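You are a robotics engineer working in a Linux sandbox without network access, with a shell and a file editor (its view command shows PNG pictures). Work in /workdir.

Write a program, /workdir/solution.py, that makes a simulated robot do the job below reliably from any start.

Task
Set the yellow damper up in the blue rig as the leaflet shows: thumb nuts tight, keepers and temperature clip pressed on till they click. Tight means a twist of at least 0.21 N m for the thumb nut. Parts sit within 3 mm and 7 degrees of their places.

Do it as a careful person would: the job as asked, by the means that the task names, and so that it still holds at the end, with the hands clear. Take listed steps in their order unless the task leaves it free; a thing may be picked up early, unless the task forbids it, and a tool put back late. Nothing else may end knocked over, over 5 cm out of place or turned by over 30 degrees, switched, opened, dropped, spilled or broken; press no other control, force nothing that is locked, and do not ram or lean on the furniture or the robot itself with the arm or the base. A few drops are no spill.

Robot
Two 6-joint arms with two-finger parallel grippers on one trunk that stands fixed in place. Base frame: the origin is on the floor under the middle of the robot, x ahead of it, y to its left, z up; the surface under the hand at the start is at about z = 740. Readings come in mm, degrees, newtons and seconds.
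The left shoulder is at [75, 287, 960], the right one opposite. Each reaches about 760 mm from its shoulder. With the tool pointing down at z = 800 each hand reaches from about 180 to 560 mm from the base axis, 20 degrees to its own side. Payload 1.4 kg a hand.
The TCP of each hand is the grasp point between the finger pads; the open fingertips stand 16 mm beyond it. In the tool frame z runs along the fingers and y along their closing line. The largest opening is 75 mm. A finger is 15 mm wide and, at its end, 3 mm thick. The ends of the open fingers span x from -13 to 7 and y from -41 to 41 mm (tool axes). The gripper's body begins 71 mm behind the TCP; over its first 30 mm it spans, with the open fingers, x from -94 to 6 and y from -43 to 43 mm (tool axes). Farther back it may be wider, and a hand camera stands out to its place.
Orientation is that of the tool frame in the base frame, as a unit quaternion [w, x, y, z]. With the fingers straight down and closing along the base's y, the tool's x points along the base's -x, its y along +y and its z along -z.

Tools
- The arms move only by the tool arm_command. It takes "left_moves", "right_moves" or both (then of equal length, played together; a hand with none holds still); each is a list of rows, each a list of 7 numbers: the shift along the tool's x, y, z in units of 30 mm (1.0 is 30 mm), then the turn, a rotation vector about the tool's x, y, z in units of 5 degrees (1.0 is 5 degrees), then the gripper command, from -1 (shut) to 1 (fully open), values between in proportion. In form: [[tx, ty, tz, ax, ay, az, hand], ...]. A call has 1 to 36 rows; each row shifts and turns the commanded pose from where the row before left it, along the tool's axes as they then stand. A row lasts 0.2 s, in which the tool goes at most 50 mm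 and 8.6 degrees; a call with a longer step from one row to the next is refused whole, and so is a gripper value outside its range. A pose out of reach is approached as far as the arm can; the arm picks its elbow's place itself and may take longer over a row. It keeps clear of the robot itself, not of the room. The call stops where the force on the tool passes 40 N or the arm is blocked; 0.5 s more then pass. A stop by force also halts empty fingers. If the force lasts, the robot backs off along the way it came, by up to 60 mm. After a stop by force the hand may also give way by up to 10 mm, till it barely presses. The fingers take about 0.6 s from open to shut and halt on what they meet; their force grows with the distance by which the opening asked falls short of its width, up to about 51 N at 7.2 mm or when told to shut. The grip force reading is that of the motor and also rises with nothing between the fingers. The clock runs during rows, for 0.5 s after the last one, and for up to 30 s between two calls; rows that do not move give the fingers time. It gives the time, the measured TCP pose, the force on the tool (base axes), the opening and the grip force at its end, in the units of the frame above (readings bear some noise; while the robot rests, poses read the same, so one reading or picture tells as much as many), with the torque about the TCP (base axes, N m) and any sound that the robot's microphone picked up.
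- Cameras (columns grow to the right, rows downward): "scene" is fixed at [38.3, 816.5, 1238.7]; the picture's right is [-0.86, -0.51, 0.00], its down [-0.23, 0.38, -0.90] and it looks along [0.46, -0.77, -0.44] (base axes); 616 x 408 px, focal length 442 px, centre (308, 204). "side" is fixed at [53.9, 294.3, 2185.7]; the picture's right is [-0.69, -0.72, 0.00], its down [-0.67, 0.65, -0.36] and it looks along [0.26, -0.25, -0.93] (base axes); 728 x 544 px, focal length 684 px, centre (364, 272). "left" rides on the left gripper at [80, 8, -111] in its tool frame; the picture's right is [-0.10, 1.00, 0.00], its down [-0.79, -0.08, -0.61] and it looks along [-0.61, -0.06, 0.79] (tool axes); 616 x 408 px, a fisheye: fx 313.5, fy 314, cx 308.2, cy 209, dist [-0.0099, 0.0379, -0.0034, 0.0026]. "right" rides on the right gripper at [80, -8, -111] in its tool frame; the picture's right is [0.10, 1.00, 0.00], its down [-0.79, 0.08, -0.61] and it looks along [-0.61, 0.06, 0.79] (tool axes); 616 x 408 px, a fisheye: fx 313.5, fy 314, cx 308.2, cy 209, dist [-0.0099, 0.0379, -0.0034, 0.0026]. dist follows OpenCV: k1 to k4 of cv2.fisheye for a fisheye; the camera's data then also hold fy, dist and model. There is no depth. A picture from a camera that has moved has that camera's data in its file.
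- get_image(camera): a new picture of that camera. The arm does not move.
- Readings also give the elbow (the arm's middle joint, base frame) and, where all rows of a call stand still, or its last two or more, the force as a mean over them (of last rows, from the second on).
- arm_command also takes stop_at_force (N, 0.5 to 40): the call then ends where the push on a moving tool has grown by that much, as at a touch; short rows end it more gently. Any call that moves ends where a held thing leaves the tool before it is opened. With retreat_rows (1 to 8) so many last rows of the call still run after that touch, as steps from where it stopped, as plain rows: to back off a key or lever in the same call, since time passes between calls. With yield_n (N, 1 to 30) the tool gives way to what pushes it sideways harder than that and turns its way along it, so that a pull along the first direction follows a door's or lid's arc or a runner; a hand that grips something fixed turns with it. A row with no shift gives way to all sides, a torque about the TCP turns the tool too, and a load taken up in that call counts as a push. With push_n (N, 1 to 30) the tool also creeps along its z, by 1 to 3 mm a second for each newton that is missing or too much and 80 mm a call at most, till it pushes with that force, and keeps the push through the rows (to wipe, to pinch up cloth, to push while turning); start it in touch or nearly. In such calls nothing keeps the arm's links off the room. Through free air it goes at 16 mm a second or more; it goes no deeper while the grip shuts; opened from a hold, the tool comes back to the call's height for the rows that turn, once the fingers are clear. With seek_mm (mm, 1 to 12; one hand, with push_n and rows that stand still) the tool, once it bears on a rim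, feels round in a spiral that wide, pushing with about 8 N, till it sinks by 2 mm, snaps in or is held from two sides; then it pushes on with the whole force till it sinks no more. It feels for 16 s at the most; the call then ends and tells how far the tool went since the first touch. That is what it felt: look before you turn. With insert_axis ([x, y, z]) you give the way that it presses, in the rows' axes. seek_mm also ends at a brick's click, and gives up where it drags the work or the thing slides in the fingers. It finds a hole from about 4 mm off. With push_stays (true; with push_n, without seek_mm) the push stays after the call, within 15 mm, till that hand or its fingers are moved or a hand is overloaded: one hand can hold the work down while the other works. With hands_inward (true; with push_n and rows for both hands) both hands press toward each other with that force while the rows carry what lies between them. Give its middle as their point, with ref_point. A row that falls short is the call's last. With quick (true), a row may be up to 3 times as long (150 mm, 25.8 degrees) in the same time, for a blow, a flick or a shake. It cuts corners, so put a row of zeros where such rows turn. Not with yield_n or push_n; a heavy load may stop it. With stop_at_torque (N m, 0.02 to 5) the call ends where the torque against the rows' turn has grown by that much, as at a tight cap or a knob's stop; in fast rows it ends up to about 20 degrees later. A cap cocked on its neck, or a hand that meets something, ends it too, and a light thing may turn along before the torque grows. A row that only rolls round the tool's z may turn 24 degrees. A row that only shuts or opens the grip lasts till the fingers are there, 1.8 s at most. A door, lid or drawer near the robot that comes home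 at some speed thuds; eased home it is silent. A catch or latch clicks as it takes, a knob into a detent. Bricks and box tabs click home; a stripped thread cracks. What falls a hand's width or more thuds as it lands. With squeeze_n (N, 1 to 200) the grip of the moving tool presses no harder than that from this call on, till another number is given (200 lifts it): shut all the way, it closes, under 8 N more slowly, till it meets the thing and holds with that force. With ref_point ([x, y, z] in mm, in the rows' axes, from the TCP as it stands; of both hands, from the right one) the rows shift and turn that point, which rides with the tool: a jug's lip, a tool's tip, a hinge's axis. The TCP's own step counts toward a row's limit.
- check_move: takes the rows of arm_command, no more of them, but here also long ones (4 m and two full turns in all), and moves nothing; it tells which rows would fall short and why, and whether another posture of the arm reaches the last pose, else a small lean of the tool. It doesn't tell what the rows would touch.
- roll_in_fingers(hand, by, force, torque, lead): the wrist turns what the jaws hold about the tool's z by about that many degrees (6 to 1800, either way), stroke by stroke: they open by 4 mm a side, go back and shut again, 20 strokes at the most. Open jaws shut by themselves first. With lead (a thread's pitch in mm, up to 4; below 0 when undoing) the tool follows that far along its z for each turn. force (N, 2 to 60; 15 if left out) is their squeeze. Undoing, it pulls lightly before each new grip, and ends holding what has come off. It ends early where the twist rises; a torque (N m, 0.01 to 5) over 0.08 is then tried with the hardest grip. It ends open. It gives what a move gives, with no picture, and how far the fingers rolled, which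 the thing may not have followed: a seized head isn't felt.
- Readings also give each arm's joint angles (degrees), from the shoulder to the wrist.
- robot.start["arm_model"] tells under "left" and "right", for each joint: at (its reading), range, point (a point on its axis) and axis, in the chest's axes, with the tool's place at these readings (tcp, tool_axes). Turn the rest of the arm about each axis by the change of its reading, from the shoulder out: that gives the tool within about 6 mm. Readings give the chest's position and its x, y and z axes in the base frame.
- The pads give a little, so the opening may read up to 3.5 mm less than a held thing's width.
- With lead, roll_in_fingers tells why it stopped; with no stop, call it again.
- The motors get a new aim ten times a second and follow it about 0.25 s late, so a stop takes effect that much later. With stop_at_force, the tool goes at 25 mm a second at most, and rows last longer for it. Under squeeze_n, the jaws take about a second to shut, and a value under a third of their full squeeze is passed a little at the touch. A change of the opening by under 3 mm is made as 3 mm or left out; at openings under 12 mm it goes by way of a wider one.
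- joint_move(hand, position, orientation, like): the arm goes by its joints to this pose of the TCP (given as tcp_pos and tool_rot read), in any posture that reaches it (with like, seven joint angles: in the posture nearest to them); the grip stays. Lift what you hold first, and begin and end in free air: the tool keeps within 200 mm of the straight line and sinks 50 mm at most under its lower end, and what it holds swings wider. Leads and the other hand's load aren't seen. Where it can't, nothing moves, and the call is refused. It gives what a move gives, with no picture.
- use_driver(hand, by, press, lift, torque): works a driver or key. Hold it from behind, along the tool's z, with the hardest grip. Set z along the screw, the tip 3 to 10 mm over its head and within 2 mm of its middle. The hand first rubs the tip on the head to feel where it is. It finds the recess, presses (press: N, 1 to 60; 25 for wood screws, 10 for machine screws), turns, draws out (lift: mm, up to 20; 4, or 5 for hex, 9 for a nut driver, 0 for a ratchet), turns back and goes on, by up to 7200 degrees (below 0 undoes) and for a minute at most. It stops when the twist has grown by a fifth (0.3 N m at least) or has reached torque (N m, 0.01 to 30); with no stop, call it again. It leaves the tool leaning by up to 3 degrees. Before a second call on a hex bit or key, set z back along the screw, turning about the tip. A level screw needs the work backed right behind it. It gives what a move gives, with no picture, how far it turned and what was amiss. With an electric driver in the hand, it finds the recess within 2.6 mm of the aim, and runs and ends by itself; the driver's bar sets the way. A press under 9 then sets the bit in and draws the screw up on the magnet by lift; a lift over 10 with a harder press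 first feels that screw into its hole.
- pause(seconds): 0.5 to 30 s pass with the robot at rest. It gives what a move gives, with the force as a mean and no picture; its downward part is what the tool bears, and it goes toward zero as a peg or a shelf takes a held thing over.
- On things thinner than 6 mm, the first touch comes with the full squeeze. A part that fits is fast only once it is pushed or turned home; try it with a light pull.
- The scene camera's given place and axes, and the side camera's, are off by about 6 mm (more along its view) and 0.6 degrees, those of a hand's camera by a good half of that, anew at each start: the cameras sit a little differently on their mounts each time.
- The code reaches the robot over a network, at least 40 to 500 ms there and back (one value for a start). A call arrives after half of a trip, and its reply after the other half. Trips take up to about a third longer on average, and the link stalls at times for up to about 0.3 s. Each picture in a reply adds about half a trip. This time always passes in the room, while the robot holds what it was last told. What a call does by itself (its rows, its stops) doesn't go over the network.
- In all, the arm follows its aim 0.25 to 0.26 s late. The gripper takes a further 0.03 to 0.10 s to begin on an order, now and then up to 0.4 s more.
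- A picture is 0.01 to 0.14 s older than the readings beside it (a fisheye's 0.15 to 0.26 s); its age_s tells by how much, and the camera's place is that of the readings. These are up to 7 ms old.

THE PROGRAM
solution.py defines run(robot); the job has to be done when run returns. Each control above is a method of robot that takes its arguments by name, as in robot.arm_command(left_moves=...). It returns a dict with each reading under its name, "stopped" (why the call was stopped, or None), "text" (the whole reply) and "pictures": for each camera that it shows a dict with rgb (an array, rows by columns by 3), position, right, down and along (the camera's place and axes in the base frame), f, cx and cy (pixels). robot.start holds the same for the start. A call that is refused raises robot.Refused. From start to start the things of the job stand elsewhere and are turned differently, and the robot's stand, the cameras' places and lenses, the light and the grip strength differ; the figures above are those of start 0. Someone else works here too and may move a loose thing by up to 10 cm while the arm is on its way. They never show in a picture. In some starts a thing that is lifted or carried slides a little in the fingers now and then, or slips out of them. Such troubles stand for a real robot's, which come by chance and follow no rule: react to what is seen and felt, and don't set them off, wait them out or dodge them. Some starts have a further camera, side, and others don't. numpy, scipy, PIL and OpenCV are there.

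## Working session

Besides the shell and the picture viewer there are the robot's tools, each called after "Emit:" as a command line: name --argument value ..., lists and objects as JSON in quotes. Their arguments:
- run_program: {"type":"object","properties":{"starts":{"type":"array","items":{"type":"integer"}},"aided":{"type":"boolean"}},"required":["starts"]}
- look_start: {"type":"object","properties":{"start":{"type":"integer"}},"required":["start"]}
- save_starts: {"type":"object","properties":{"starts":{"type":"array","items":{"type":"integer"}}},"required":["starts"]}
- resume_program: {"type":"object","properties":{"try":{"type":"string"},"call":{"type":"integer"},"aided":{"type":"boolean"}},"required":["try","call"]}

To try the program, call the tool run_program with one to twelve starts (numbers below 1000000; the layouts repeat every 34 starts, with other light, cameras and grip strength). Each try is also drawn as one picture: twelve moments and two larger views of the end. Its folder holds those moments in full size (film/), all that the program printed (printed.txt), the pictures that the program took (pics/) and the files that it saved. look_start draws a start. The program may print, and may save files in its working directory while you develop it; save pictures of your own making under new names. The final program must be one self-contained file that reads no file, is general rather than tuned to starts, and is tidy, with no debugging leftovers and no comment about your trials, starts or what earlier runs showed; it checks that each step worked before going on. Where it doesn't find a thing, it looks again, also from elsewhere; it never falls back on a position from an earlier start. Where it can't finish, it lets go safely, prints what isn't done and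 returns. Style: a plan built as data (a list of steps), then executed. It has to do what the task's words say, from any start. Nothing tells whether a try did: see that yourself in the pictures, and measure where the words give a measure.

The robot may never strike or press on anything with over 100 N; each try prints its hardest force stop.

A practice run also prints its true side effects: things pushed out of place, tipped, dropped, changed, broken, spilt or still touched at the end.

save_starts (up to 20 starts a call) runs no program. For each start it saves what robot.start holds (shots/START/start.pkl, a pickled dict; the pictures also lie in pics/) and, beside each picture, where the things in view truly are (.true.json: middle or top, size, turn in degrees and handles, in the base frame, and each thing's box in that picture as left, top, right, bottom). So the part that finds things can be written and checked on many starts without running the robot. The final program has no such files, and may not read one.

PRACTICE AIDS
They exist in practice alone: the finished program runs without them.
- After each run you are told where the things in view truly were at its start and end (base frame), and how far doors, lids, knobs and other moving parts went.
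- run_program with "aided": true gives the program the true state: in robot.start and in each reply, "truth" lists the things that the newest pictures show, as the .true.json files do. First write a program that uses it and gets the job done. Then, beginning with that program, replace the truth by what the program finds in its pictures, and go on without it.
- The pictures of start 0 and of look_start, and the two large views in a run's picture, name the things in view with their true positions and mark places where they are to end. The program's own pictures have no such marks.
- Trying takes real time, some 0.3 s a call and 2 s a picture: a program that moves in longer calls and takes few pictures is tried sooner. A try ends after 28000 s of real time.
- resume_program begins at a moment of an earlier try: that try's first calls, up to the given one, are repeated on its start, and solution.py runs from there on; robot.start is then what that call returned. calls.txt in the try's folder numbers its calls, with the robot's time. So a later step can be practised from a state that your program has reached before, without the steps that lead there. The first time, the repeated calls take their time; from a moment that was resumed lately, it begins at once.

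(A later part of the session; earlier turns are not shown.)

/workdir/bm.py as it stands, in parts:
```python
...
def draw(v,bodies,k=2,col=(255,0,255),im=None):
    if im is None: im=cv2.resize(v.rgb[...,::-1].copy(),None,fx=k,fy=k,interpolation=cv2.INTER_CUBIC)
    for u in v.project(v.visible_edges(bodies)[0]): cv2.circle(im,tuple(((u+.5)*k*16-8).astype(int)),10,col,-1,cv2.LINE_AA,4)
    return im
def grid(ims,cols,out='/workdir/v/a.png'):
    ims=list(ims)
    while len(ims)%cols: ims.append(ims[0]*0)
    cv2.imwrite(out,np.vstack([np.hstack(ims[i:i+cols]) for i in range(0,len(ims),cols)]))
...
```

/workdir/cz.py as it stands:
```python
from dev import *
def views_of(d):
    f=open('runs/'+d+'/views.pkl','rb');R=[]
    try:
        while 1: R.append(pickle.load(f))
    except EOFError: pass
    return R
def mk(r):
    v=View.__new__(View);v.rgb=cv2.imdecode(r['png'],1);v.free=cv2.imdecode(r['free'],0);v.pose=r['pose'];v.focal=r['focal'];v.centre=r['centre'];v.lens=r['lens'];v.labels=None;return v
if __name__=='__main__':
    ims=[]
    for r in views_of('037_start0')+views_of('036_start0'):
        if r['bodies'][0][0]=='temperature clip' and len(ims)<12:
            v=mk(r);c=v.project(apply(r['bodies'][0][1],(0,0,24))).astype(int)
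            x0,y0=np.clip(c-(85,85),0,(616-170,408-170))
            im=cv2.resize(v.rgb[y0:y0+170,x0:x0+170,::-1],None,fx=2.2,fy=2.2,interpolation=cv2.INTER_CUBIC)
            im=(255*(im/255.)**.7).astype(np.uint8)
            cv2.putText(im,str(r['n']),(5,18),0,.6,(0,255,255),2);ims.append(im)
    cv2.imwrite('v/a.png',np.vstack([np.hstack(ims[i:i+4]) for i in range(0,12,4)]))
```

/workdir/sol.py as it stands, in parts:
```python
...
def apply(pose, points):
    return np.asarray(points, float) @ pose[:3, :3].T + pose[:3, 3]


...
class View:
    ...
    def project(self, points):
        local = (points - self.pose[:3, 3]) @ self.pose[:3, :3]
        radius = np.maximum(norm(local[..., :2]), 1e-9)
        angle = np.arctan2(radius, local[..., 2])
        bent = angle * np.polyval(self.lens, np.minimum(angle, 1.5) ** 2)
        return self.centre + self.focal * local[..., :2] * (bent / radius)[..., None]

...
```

View /workdir/v/a.png

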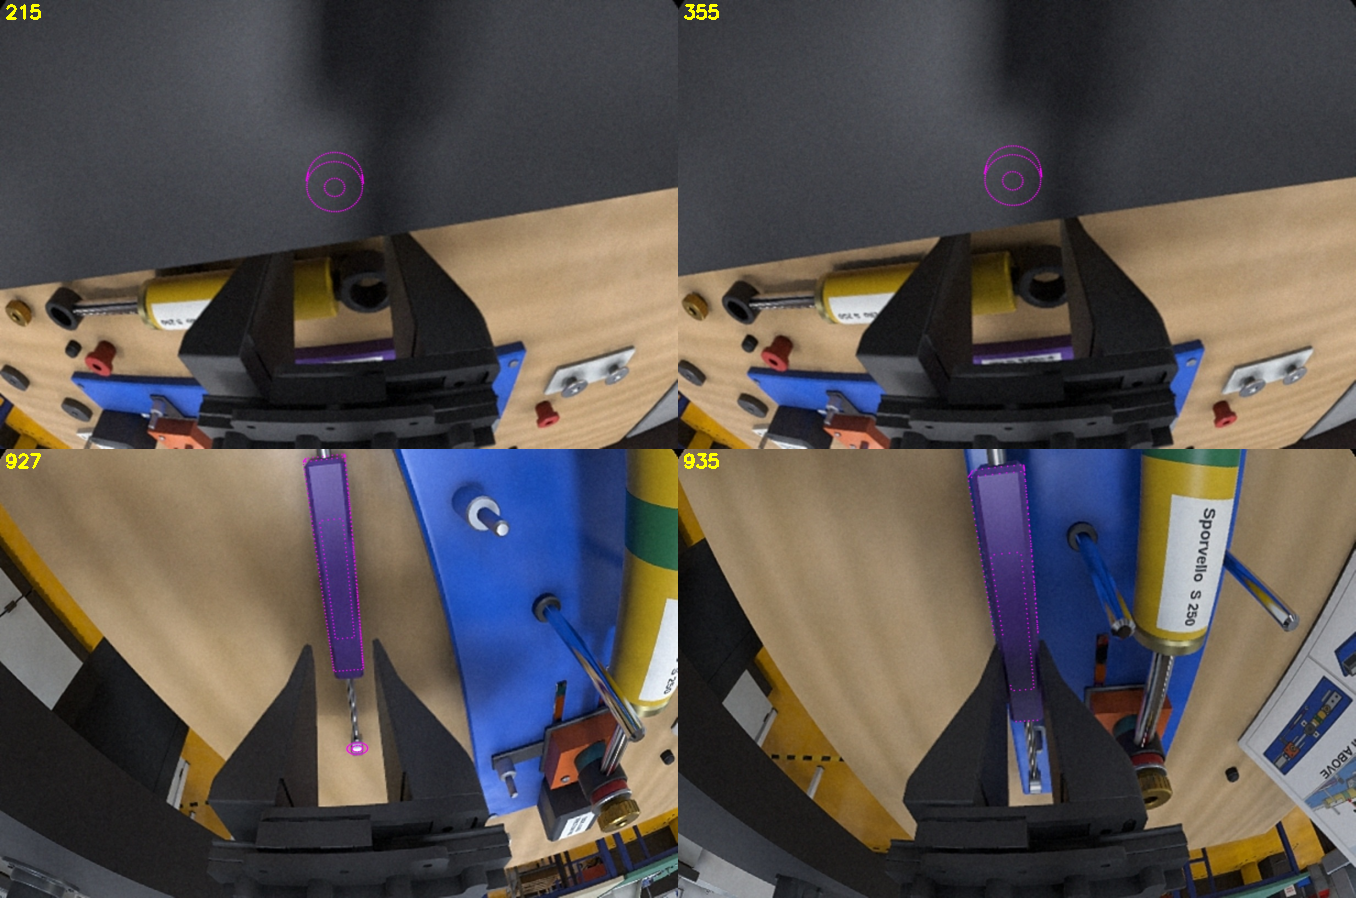

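```bash
cd /workdir; for s in 35 37 38 39 42 43 44 45 62 63; do echo "## $s"; grep " again \| found \| closer " runs/045_start$s/log.txt | sed 's/\[<sol.*/ views/; s/array//g' | grep -v "closer.*views" | cut -c1-250 | head -8; done; cat src/c_shape.py | sed -n 1,141p
```

```text
## 35
[455 934] found [ 81.63 158.15  13.21] 78.00 0.98
[455 934] again bush [(([102.61, -32.15,  16.88]), 0), (([ 81.63, 158.15,  13.21]), 78)] [([495.0, 334.0, 753.0], 159.0, 77, [732.0, 774.0]), ([517.0, 146.0, 753.0], -39.0, 0, [740.0, 767.0])]
[1179 2485] found [-126.19  469.72    9.8 ] 90.00 0.90
[1179 2485] again temperature clip [(([-126.19,  469.72,    9.8 ]), 90)] []
## 37
[524 921] found [-75.32 209.63  19.65] 180.00 0.65
[524 921] again thumb nut [(([-129.55, -325.08,    9.95]), 0), (([-75.32, 209.63,  19.65]), 180)] []
[928 1730] again keeper [(([-143.74,  124.61,    5.36]), 0)] [([399.0, 270.0, 790.0], 42.0, 0, [782.0, 797.0])]
[1108 2053] found [ 120.58 -162.23    7.96] 0.00 0.85
[1108 2053] again saddle [(([ 120.58, -162.23,    7.96]), 0)] [([586.0, 15.0, 762.0], -77.0, 0, [740.0, 785.0])]
## 38
[881 1895] found [ 10.61 395.15   5.36] 0.00 0.60
[881 1895] again keeper [(([ -24.03, -417.94,    5.36]), 0), (([ 10.61, 395.15,   5.36]), 0)] [([476.0, 472.0, 747.0], 8.0, 0, [740.0, 755.0])]
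[1127 2366] again weight [(([-195.86, -312.87,    7.52]), 0), (([ -35.88, -370.13,    7.52]), 0)] [([429.0, -292.0, 747.0], -5.0, 0, [740.0, 754.0]), ([269.0, -235.0, 747.0], 81.0, 0, [740.0, 754.0])]
[1183 2486] found [-147.5  -213.56    7.52] 0.00 0.82
[1183 2486] again weight [(([ -35.88, -370.13,    7.52]), 0), (([-147.5 , -213.56,    7.52]), 0)] []
## 39
[270 516] again spacer [(([ -41.72, -431.6 ,    7.05]), 0)] [([514.0, 124.0, 786.0], 7.0, 0, [780.0, 792.0]), ([473.0, -454.0, 746.0], -61.0, 0, [740.0, 752.0])]
[546 1018] again washer [(([-93.55, 292.04,  21.04]), 0)] [([436.0, 313.0, 749.0], -110.0, 0, [748.0, 751.0]), ([422.0, 270.0, 760.0], -90.0, 0, [759.0, 762.0])]
[837 1555] closer [35.06  3.43 16.04] 0.00 []
[1602 3045] found [-147.55 -198.87    5.36] 0.00 0.57
[1602 3045] again keeper [(([-147.55, -198.87,    5.36]), 0)] [([449.0, 70.0, 790.0], 113.0, 0, [782.0, 797.0])]
## 42
[226 474] found [-84.09 168.01  21.05] 0.00 0.71
[226 474] again spacer [(([-123.13, -163.45,    7.05]), 0), (([-84.09, 168.01,  21.05]), 0)] [([431.0, 296.0, 760.0], 107.0, 180, [754.0, 766.0]), ([392.0, -36.0, 746.0], 103.0, 0, [740.0, 752.0])]
[780 1597] found [-170.28  330.48    7.8 ] 90.00 0.67
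[780 1597] again keeper [(([-188.79, -440.04,    5.36]), 0), (([-170.28,  330.48,    7.8 ]), 90)] [([347.0, 458.0, 748.0], -89.0, 90, [737.0, 759.0])]
## 43
[274 535] found [-109.36  -38.79   19.71] 0.00 0.76
[274 535] again damper [(([-109.36,  -38.79,   19.71]), 0)] [([356.0, -28.0, 758.0], -88.0, 30, [733.0, 782.0])]
## 44
[134 333] found [111.05 263.22  12.84] 0.00 0.88
[134 333] again load cell [(([111.05, 263.22,  12.84]), 0)] [([576.0, 240.0, 775.0], -78.0, 0, [740.0, 811.0])]
[519 1162] found [-54.42 347.17   5.65] 180.00 0.56
[519 1162] again thumb nut [(([-127.27, -182.02,    9.95]), 0), (([-54.42, 347.17,   5.65]), 180)] []
[587 1323] found [-17.72 321.29   9.95] 0.00 0.70
[587 1323] again thumb nut [(([-127.27, -182.02,    9.95]), 0), (([-17.72, 321.29,   9.95]), 0)] [([447.0, 299.0, 748.0], -94.0, 0, [740.0, 756.0]), ([338.0, -204.0, 748.0], 122.0, 0, [740.0, 756.0])]
[990 2313] again temperature clip [(([183.78, 202.5 ,   9.8 ]), 90)] []
## 45
[133 268] found [143.94 315.15  12.84] 0.00 0.76
[133 268] again load cell [(([143.94, 315.15,  12.84]), 0)] [([608.0, 342.0, 775.0], -159.0, 0, [740.0, 811.0])]
[329 628] again spacer [(([-216.04, -283.75,    7.05]), 0)] [([464.0, 175.0, 786.0], -23.0, 0, [780.0, 792.0]), ([249.0, -256.0, 746.0], -88.0, 0, [740.0, 752.0])]
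[649 1223] found [ 92.66 188.71   2.04] 0.00 0.85
[649 1223] again washer [(([ 92.66, 188.71,   2.04]), 0)] [([464.0, 174.0, 821.0], -105.0, 0, [820.0, 823.0]), ([558.0, 216.0, 741.0], -107.0, 0, [740.0, 743.0])]
## 62
[181 357] found [   5.38 -364.71   13.19] 0.00 0.82
[181 357] again crosshead [(([   5.38, -364.71,   13.19]), 0)] [([521.0, -287.0, 775.0], 155.0, 0, [740.0, 811.0])]
[1101 2132] again saddle [] [([621.0, 64.0, 760.0], 2.0, 142, [714.0, 806.0])]
## 63
[128 302] found [103.07 340.47  12.84] 0.00 0.87
[128 302] again load cell [(([103.07, 340.47,  12.84]), 0)] [([566.0, 368.0, 775.0], -178.0, 0, [740.0, 811.0])]
[400 896] found [  76.71 -106.09   13.21] 78.00 0.96
[400 896] again bush [(([  76.71, -106.09,   13.21]), 78)] [([463.0, 174.0, 806.0], -119.0, 0, [793.0, 820.0]), ([544.0, -76.0, 753.0], 134.0, 78, [732.0, 773.0])]
[616 1345] found [-222.14  183.1     9.95] 0.00 0.72
[616 1345] again thumb nut [(([   7.17, -308.76,    9.95]), 0), (([-222.14,  183.1 ,    9.95]), 0)] [([242.0, 211.0, 748.0], -142.0, 0, [740.0, 756.0]), ([472.0, -281.0, 748.0], 168.0, 0, [740.0, 756.0])]
[923 2108] found [-132.83   67.48    9.99] 0.00 0.80
[923 2108] again sensor [(([-132.83,   67.48,    9.99]), 0)] [([326.0, 74.0, 748.0], -107.0, 90, [740.0, 756.0])]
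# ---------------------------------------------------------------- shapes

class Shape:
    """Boxes and cylinders, with the edges of them that show in a picture."""

    def __init__(self, spacing=2.0):
        self.spacing = spacing
        self.boxes, self.cylinders, self.outlines = [], [], []
        self.points, self.tangents = np.zeros((0, 3)), np.zeros((0, 3))

    def _add(self, points, tangents):
        self.points = np.vstack([self.points, points])
        self.tangents = np.vstack([self.tangents, np.broadcast_to(tangents, points.shape)])
        return self

    def _along(self, length):
        count = max(2, int(length / self.spacing))
        return (np.arange(count) + 0.5) / count

    def line(self, start, end):
        start, span = np.array(start, float), np.subtract(end, start)
        return self._add(start + self._along(norm(span))[:, None] * span, span / norm(span))

    def path(self, corners):
        for start, end in zip(corners, corners[1:]):
            self.line(start, end)
        return self

    def rectangle(self, xs, ys, z):
        return self.path([(xs[i], ys[j], z) for i, j in ((0, 0), (1, 0), (1, 1), (0, 1), (0, 0))])

    def circle(self, centre, radius, axis=2):
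        angles = 2 * np.pi * self._along(max(2 * np.pi * radius, 12 * self.spacing))[:, None]
        u, v = np.eye(3)[(axis + 1) % 3], np.eye(3)[(axis + 2) % 3]
        return self._add(centre + radius * (u * np.cos(angles) + v * np.sin(angles)),
                         v * np.cos(angles) - u * np.sin(angles))

    def box(self, xs, ys, zs, edges="top sides"):
        self.boxes.append(np.array([xs, ys, zs], float).T)
        if "top" in edges:
            self.rectangle(xs, ys, zs[1])
        if "foot" in edges:
            self.rectangle(xs, ys, zs[0])
        if "sides" in edges:
            for x, y in itertools.product(xs, ys):
                self.line((x, y, zs[0]), (x, y, zs[1]))
        return self

    def cylinder(self, centre, radius, span, edges="top sides", axis=2):
        """centre: the two coordinates across the axis; span: the two ends along it."""
        foot, top = (np.insert(np.array(centre, float), axis, end) for end in span)
        self.cylinders.append((foot, radius, span[1] - span[0], axis))
        if "top" in edges:
            self.circle(top, radius, axis)
        if "foot" in edges:
            self.circle(foot, radius, axis)
        if "sides" in edges:
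            self.outlines.append((foot + self._along(span[1] - span[0])[:, None] * (top - foot),
                                  radius, np.eye(3)[axis]))
        return self

    @property
    def reach(self):
        """How far the shape goes from its origin."""
        return norm(self.points).max()

    @property
    def middle(self):
        return self.points.mean(0)

    def edges(self, eye):
        """Points and tangents of all edges, with the cylinders' outlines as seen from eye."""
        points, tangents = [self.points], [self.tangents]
        for spine, radius, axis in self.outlines:
            toward = eye - spine[0]
            toward = toward - (toward @ axis) * axis
            distance = norm(toward)
            if distance > 1.5 * radius:
                cosine = radius / distance
                across = np.cross(axis, toward) * np.sqrt(1 - cosine ** 2)
                for side in (1, -1):
                    points.append(spine + (toward * cosine + side * across) * cosine)
                    tangents.append(np.broadcast_to(axis, spine.shape))
        return np.vstack(points), np.vstack(tangents)

    def hides(self, eye, points, grow=-0.25):
        """Which of the points lie behind the solids, grown by a margin, as seen from eye."""
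        rays = points - eye
        rays = np.where(np.abs(rays) < 1e-9, 1e-9, rays)
        hidden = np.zeros(len(points), bool)
        for low, high in self.boxes:
            first, second = (low - grow - eye) / rays, (high + grow - eye) / rays
            enter, leave = np.minimum(first, second).max(1), np.maximum(first, second).min(1)
            hidden |= (enter < leave) & (enter < 1) & (leave > 0)
        for foot, radius, length, axis in self.cylinders:
            across = [(axis + 1) % 3, (axis + 2) % 3]
            start, step = (eye - foot)[across], rays[:, across]
            a, b = (step * step).sum(1), step @ start
            root = np.sqrt(np.maximum(b * b - a * (start @ start - (radius + grow) ** 2), 0))
            first = (foot[axis] - grow - eye[axis]) / rays[:, axis]
            second = (foot[axis] + length + grow - eye[axis]) / rays[:, axis]
            enter = np.maximum(np.minimum(first, second), (-b - root) / a)
            leave = np.minimum(np.maximum(first, second), (-b + root) / a)
            hidden |= (enter < leave) & (enter < 1) & (leave > 0)
        return hidden

    def skin(self, spacing):
        """Points all over the solids' surfaces."""
        def steps(low, high):
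            return np.linspace(low, high, int(np.ceil((high - low) / spacing)) + 1)

        faces = []
        for box, axis in itertools.product(self.boxes, range(3)):
            lines = [box[:, axis] if other == axis else steps(*box[:, other]) for other in range(3)]
            faces.append(np.stack(np.meshgrid(*lines), -1).reshape(-1, 3))
        for foot, radius, length, axis in self.cylinders:
            rims = [(radius, along) for along in steps(0, length)]
            rims += itertools.product(steps(0, radius)[:-1], (0, length))
            for size, along in rims:
                angles = steps(0, 2 * np.pi * size) / max(size, 1e-9)
                faces.append(foot + np.insert(size * np.c_[np.cos(angles), np.sin(angles)], axis, along, 1))
        return np.vstack(faces)

    def distance(self, points):
        """How far each point is from the solids (negative inside)."""
        nearest = np.full(points.shape[:-1], np.inf)
        gaps = [np.maximum(low - points, points - high) for low, high in self.boxes]
        for foot, radius, length, axis in self.cylinders:
            offset = points - foot
            gaps.append(np.stack([norm(np.delete(offset, axis, -1)) - radius,
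                                  np.abs(offset[..., axis] - length / 2) - length / 2], -1))
        for gap in gaps:
            nearest = np.minimum(nearest, norm(np.maximum(gap, 0)) + np.minimum(gap.max(-1), 0))
        return nearest


@functools.cache
def skin_of(shape, spacing):
    return shape.skin(spacing).astype(np.float32)
```

```bash
cd /workdir; grep -v candidate runs/045_start35/log.txt | sed -n '/== keeper on the left/,/STEP 12/p' | cut -c1-170 | head -60; cat t_held.py | head -40
```

```text
[975 2057] == keeper on the left stud left 17.84 16 True 0.00 pitch -15.00 at [ 0.  0. 11.] [-195.11  181.94    0.  ]
[982 2080] pick look step [ 0.56 -0.02  0.07 -0.    0.    0.  ] sup 0.59 n 87
[985 2087] shut 14.00 16 [-0.56 -0.14 -0.08  0.14  0.14 -0.2 ]
[990 2099] held step [ 0.    0.12  0.13 -0.26 -0.06  0.  ] sup 0.47 n 36
[990 2099] rig step [ 0.85  0.36 -1.48  0.06 -0.05 -0.01] sup 0.82 n 246
[993 2103] held step [ 0.46 -1.08  3.54 -0.84 -0.26 -0.  ] sup 0.59 n 33
[993 2103] SETBACK it has slid too far in the fingers
[999 2118] held step [ 0.04 -0.01 -0.03 -0.1  -0.14 -0.  ] sup 0.63 n 34
[1002 2125] dip [-0.13  0.49  0.  ] [ 3.29 -0.02  0.1   0.03] -> [4.52 2.15 1.96] [ 1.8 -4.6 18.3]
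[1005 2130] == keeper on the left stud left 17.74 16 True 0.00 pitch -15.00 at [ 0.  0. 11.] [-191.04  183.82    0.07]
[1009 2139] pick look step [ 1.06 -0.73  0.06  0.    0.   -0.  ] sup 0.76 n 87
[1013 2148] shut 14.20 16 [-1.34 -0.79 -0.88 -0.01  0.02  0.17]
[1018 2157] held step [ 0.3  -1.03  3.3  -0.16 -0.05 -0.  ] sup 0.48 n 34
[1018 2157] SETBACK it has slid too far in the fingers
[1024 2168] held step [ 0.01 -0.09  0.02  0.09 -0.1  -0.  ] sup 0.76 n 33
[1032 2184] dip [ 0.49 -0.27  0.  ] [ 3.42 -0.22  0.47 -0.71] -> [3.66 1.33 2.88] [ 3.   1.7 16.1]
[1035 2190] == keeper on the left stud left 17.70 16 True 0.00 pitch -15.00 at [-0.  0. 11.] [-186.31  184.42    0.12]
[1039 2198] pick look step [0.79 0.02 0.14 0.   0.   0.  ] sup 0.66 n 87
[1042 2204] shut 14.60 16 [ 0.86 -0.91  0.12 -0.02 -0.06 -0.05]
[1047 2216] held step [-0.09  0.46  0.25 -0.2  -0.05  0.  ] sup 0.47 n 39
[1047 2216] rig step [ 0.68  0.29 -1.2   0.05 -0.05 -0.02] sup 0.82 n 248
[1050 2220] held step [ 0.28 -0.6   3.56  0.03  0.05  0.  ] sup 0.55 n 38
[1050 2220] SETBACK it has slid too far in the fingers
[1056 2234] held step [-0.04  0.03 -0.04  0.    0.04 -0.  ] sup 0.63 n 37
[1059 2240] dip [-0.9  -0.46  0.  ] [ 4.73 -0.18 -0.21  0.13] -> [4.49 0.21 2.6 ] [ 2.8 -1.  16.1]
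[1062 2245] == keeper on the left stud left 13.39 16 True 0.00 pitch -5.00 at [0.  0.  9.5] [-181.6   184.88    0.26]
[1066 2253] pick look step [ 1.56 -0.41  0.28  0.    0.    0.  ] sup 0.68 n 88
[1071 2263] shut 14.60 16 [-0.27  0.09  0.1  -0.06 -0.13  0.2 ]
[1076 2271] held step [-0.13 -0.05  0.03  0.18  0.06 -0.  ] sup 0.58 n 39
[1076 2271] rig step [ 0.6   0.07 -0.34  0.05 -0.18 -0.03] sup 0.85 n 214
[1080 2277] held step [-0.07  0.02  0.    0.26  0.07 -0.  ] sup 0.42 n 40
[1080 2277] rig step [ 0.66 -0.03 -0.59  0.01 -0.18  0.01] sup 0.83 n 137
[1086 2289] dip [ 0.64 -0.36  0.  ] [ 3.18 -0.04 -0.24  2.35] -> [-0.22  0.48 -4.72] [-2.   0.   4.4]
[1086 2289] down [-0.22  0.48  3.78  0.34  0.89  2.77] [-2.   0.   4.4]
[1087 2291] push 18  [ 0.24 -0.07  3.17 -0.3   0.89  3.02] [ 0.2 -1.   3.6]
[1088 2294] push 26  [ 0.68 -0.24  2.93 -0.35  0.77  3.02] [-1.1 -1.1  4.9]
[1089 2296] push 34 snap [ 0.45 -0.51  1.91 -0.4   0.85  3.19] [-1.2 -0.5  3.3]
[1094 2303] rig step [ 0.05  0.23 -0.34  0.07 -0.03  0.03] sup 0.80 n 163
[1094 2303] after step [-0.15  0.96 -1.94 -0.04  0.01 -0.  ] sup 0.62 n 87 [0.59, 0.61, 0.62, 0.42]
[1094 2303] there 0.62 0.06 0.58
[1102 2323] rig step [ 0.74  0.1  -0.34  0.02 -0.1   0.05] sup 0.75 n 443
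[1102 2323] rig step [ 0.01  0.11 -0.16  0.07  0.06 -0.03] sup 0.84 n 200
[1102 2323] after step [ 0.15 -0.05  0.56 -0.01  0.07  0.  ] sup 0.80 n 175 [0.8, 0.8, 0.8, 0.49]
[1102 2323] after step [ 0.15 -0.05  0.56 -0.01  0.07  0.  ] sup 0.80 n 175 [0.8, 0.8, 0.8, 0.49]
[1102 2323] there 0.80 0.12 0.63
[1102 2323] STEP 12 ok cpu 10.31 [([349.0, 270.0, 790.0], -122.0, 0, [782.0, 797.0])]
from bm import *
from cz import views_of,mk
d=sys.argv[1];a,b_=int(sys.argv[2]),int(sys.argv[3]);o=None
b=rest(sys.argv[4]);o=np.r_[origin(b),740]
R_=views_of(d);rig=frame()
for i,r in enumerate(R_):
    if a<=r['n']<=b_ and r['tag']=='held':
        k,p=r['bodies'][0];rig=R_[i+1]['bodies'][0][1] if R_[i+1]['tag']=='rig' else frame();p=inverse(rig)@p
        c=apply(p,MID[k])+o;T=[t for t in r['truth'] if t['name']==TRUE[k]];t=min(T,key=lambda t:norm(c-t['centre']))
        base=R_[i+2]['bodies'][0] if R_[i+2]['tag']=='base' else None
        bt=[t for t in r['truth'] if base and t['name']==TRUE[base[0]]]
        print(r['n'],'est',c,'true',t['centre'],'tilt est',tilt_of(p).round(1),'true',t['tilt'],'| base est',base and apply(inverse(rig)@base[1],MID[base[0]])+o,base and yaw_of(inverse(rig)@base[1]).round(1),[(t['centre'],t['yaw']+90) for t in bt])
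```

```bash
cd /workdir; python t_held.py runs/045_start35 985 1085 runs/045_start35/c12.pkl; cat cz.py; cat > t_k.py <<'E'
from bm import *
from cz import views_of,mk
R_=[r for r in views_of('runs/045_start35') if r['n'] in (990,993,999,1024,982,1009) and r['tag'] in('held','pick look')]
ims=[]
for r in R_:
    v=mk(r);p=r['bodies'][0][1];c=v.project(apply(p,(0,0,8))).astype(int);k=7
    for on in (0,1):
        im=draw(v,[(KEEPER.shape,p)],k) if on else cv2.resize(v.rgb[...,::-1].copy(),None,fx=k,fy=k,interpolation=cv2.INTER_CUBIC)
        im=im[(c[1]-30)*k:(c[1]+30)*k,(c[0]-30)*k:(c[0]+30)*k];im=(255*(im/255.)**.5).astype(np.uint8);cv2.putText(im,str(r['n']),(5,20),0,.7,(0,255,255),2);ims.append(cv2.resize(im,(330,330)))
grid(ims,4)
E
python t_k.py
```

```text
from dev import *
def views_of(d):
    f=open('runs/'+d+'/views.pkl','rb');R=[]
    try:
        while 1: R.append(pickle.load(f))
    except EOFError: pass
    return R
def mk(r):
    v=View.__new__(View);v.rgb=cv2.imdecode(r['png'],1);v.free=cv2.imdecode(r['free'],0);v.pose=r['pose'];v.focal=r['focal'];v.centre=r['centre'];v.lens=r['lens'];v.labels=None;return v
if __name__=='__main__':
    ims=[]
    for r in views_of('037_start0')+views_of('036_start0'):
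        if r['bodies'][0][0]=='temperature clip' and len(ims)<12:
            v=mk(r);c=v.project(apply(r['bodies'][0][1],(0,0,24))).astype(int)
            x0,y0=np.clip(c-(85,85),0,(616-170,408-170))
            im=cv2.resize(v.rgb[y0:y0+170,x0:x0+170,::-1],None,fx=2.2,fy=2.2,interpolation=cv2.INTER_CUBIC)
            im=(255*(im/255.)**.7).astype(np.uint8)
            cv2.putText(im,str(r['n']),(5,18),0,.6,(0,255,255),2);ims.append(im)
    cv2.imwrite('v/a.png',np.vstack([np.hstack(ims[i:i+4]) for i in range(0,12,4)]))Traceback (most recent call last):
  File "/workdir/t_held.py", line 5, in <module>
    R_=views_of(d);rig=frame()
  File "/workdir/cz.py", line 3, in views_of
    f=open('runs/'+d+'/views.pkl','rb');R=[]
FileNotFoundError: [Errno 2] No such file or directory: 'runs/runs/045_start35/views.pkl'
Traceback (most recent call last):
  File "/workdir/t_k.py", line 3, in <module>
    R_=[r for r in views_of('runs/045_start35') if r['n'] in (990,993,999,1024,982,1009) and r['tag'] in('held','pick look')]
                   ~~~~~~~~^^^^^^^^^^^^^^^^^^^^
  File "/workdir/cz.py", line 3, in views_of
    f=open('runs/'+d+'/views.pkl','rb');R=[]
FileNotFoundError: [Errno 2] No such file or directory: 'runs/runs/045_start35/views.pkl'
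```

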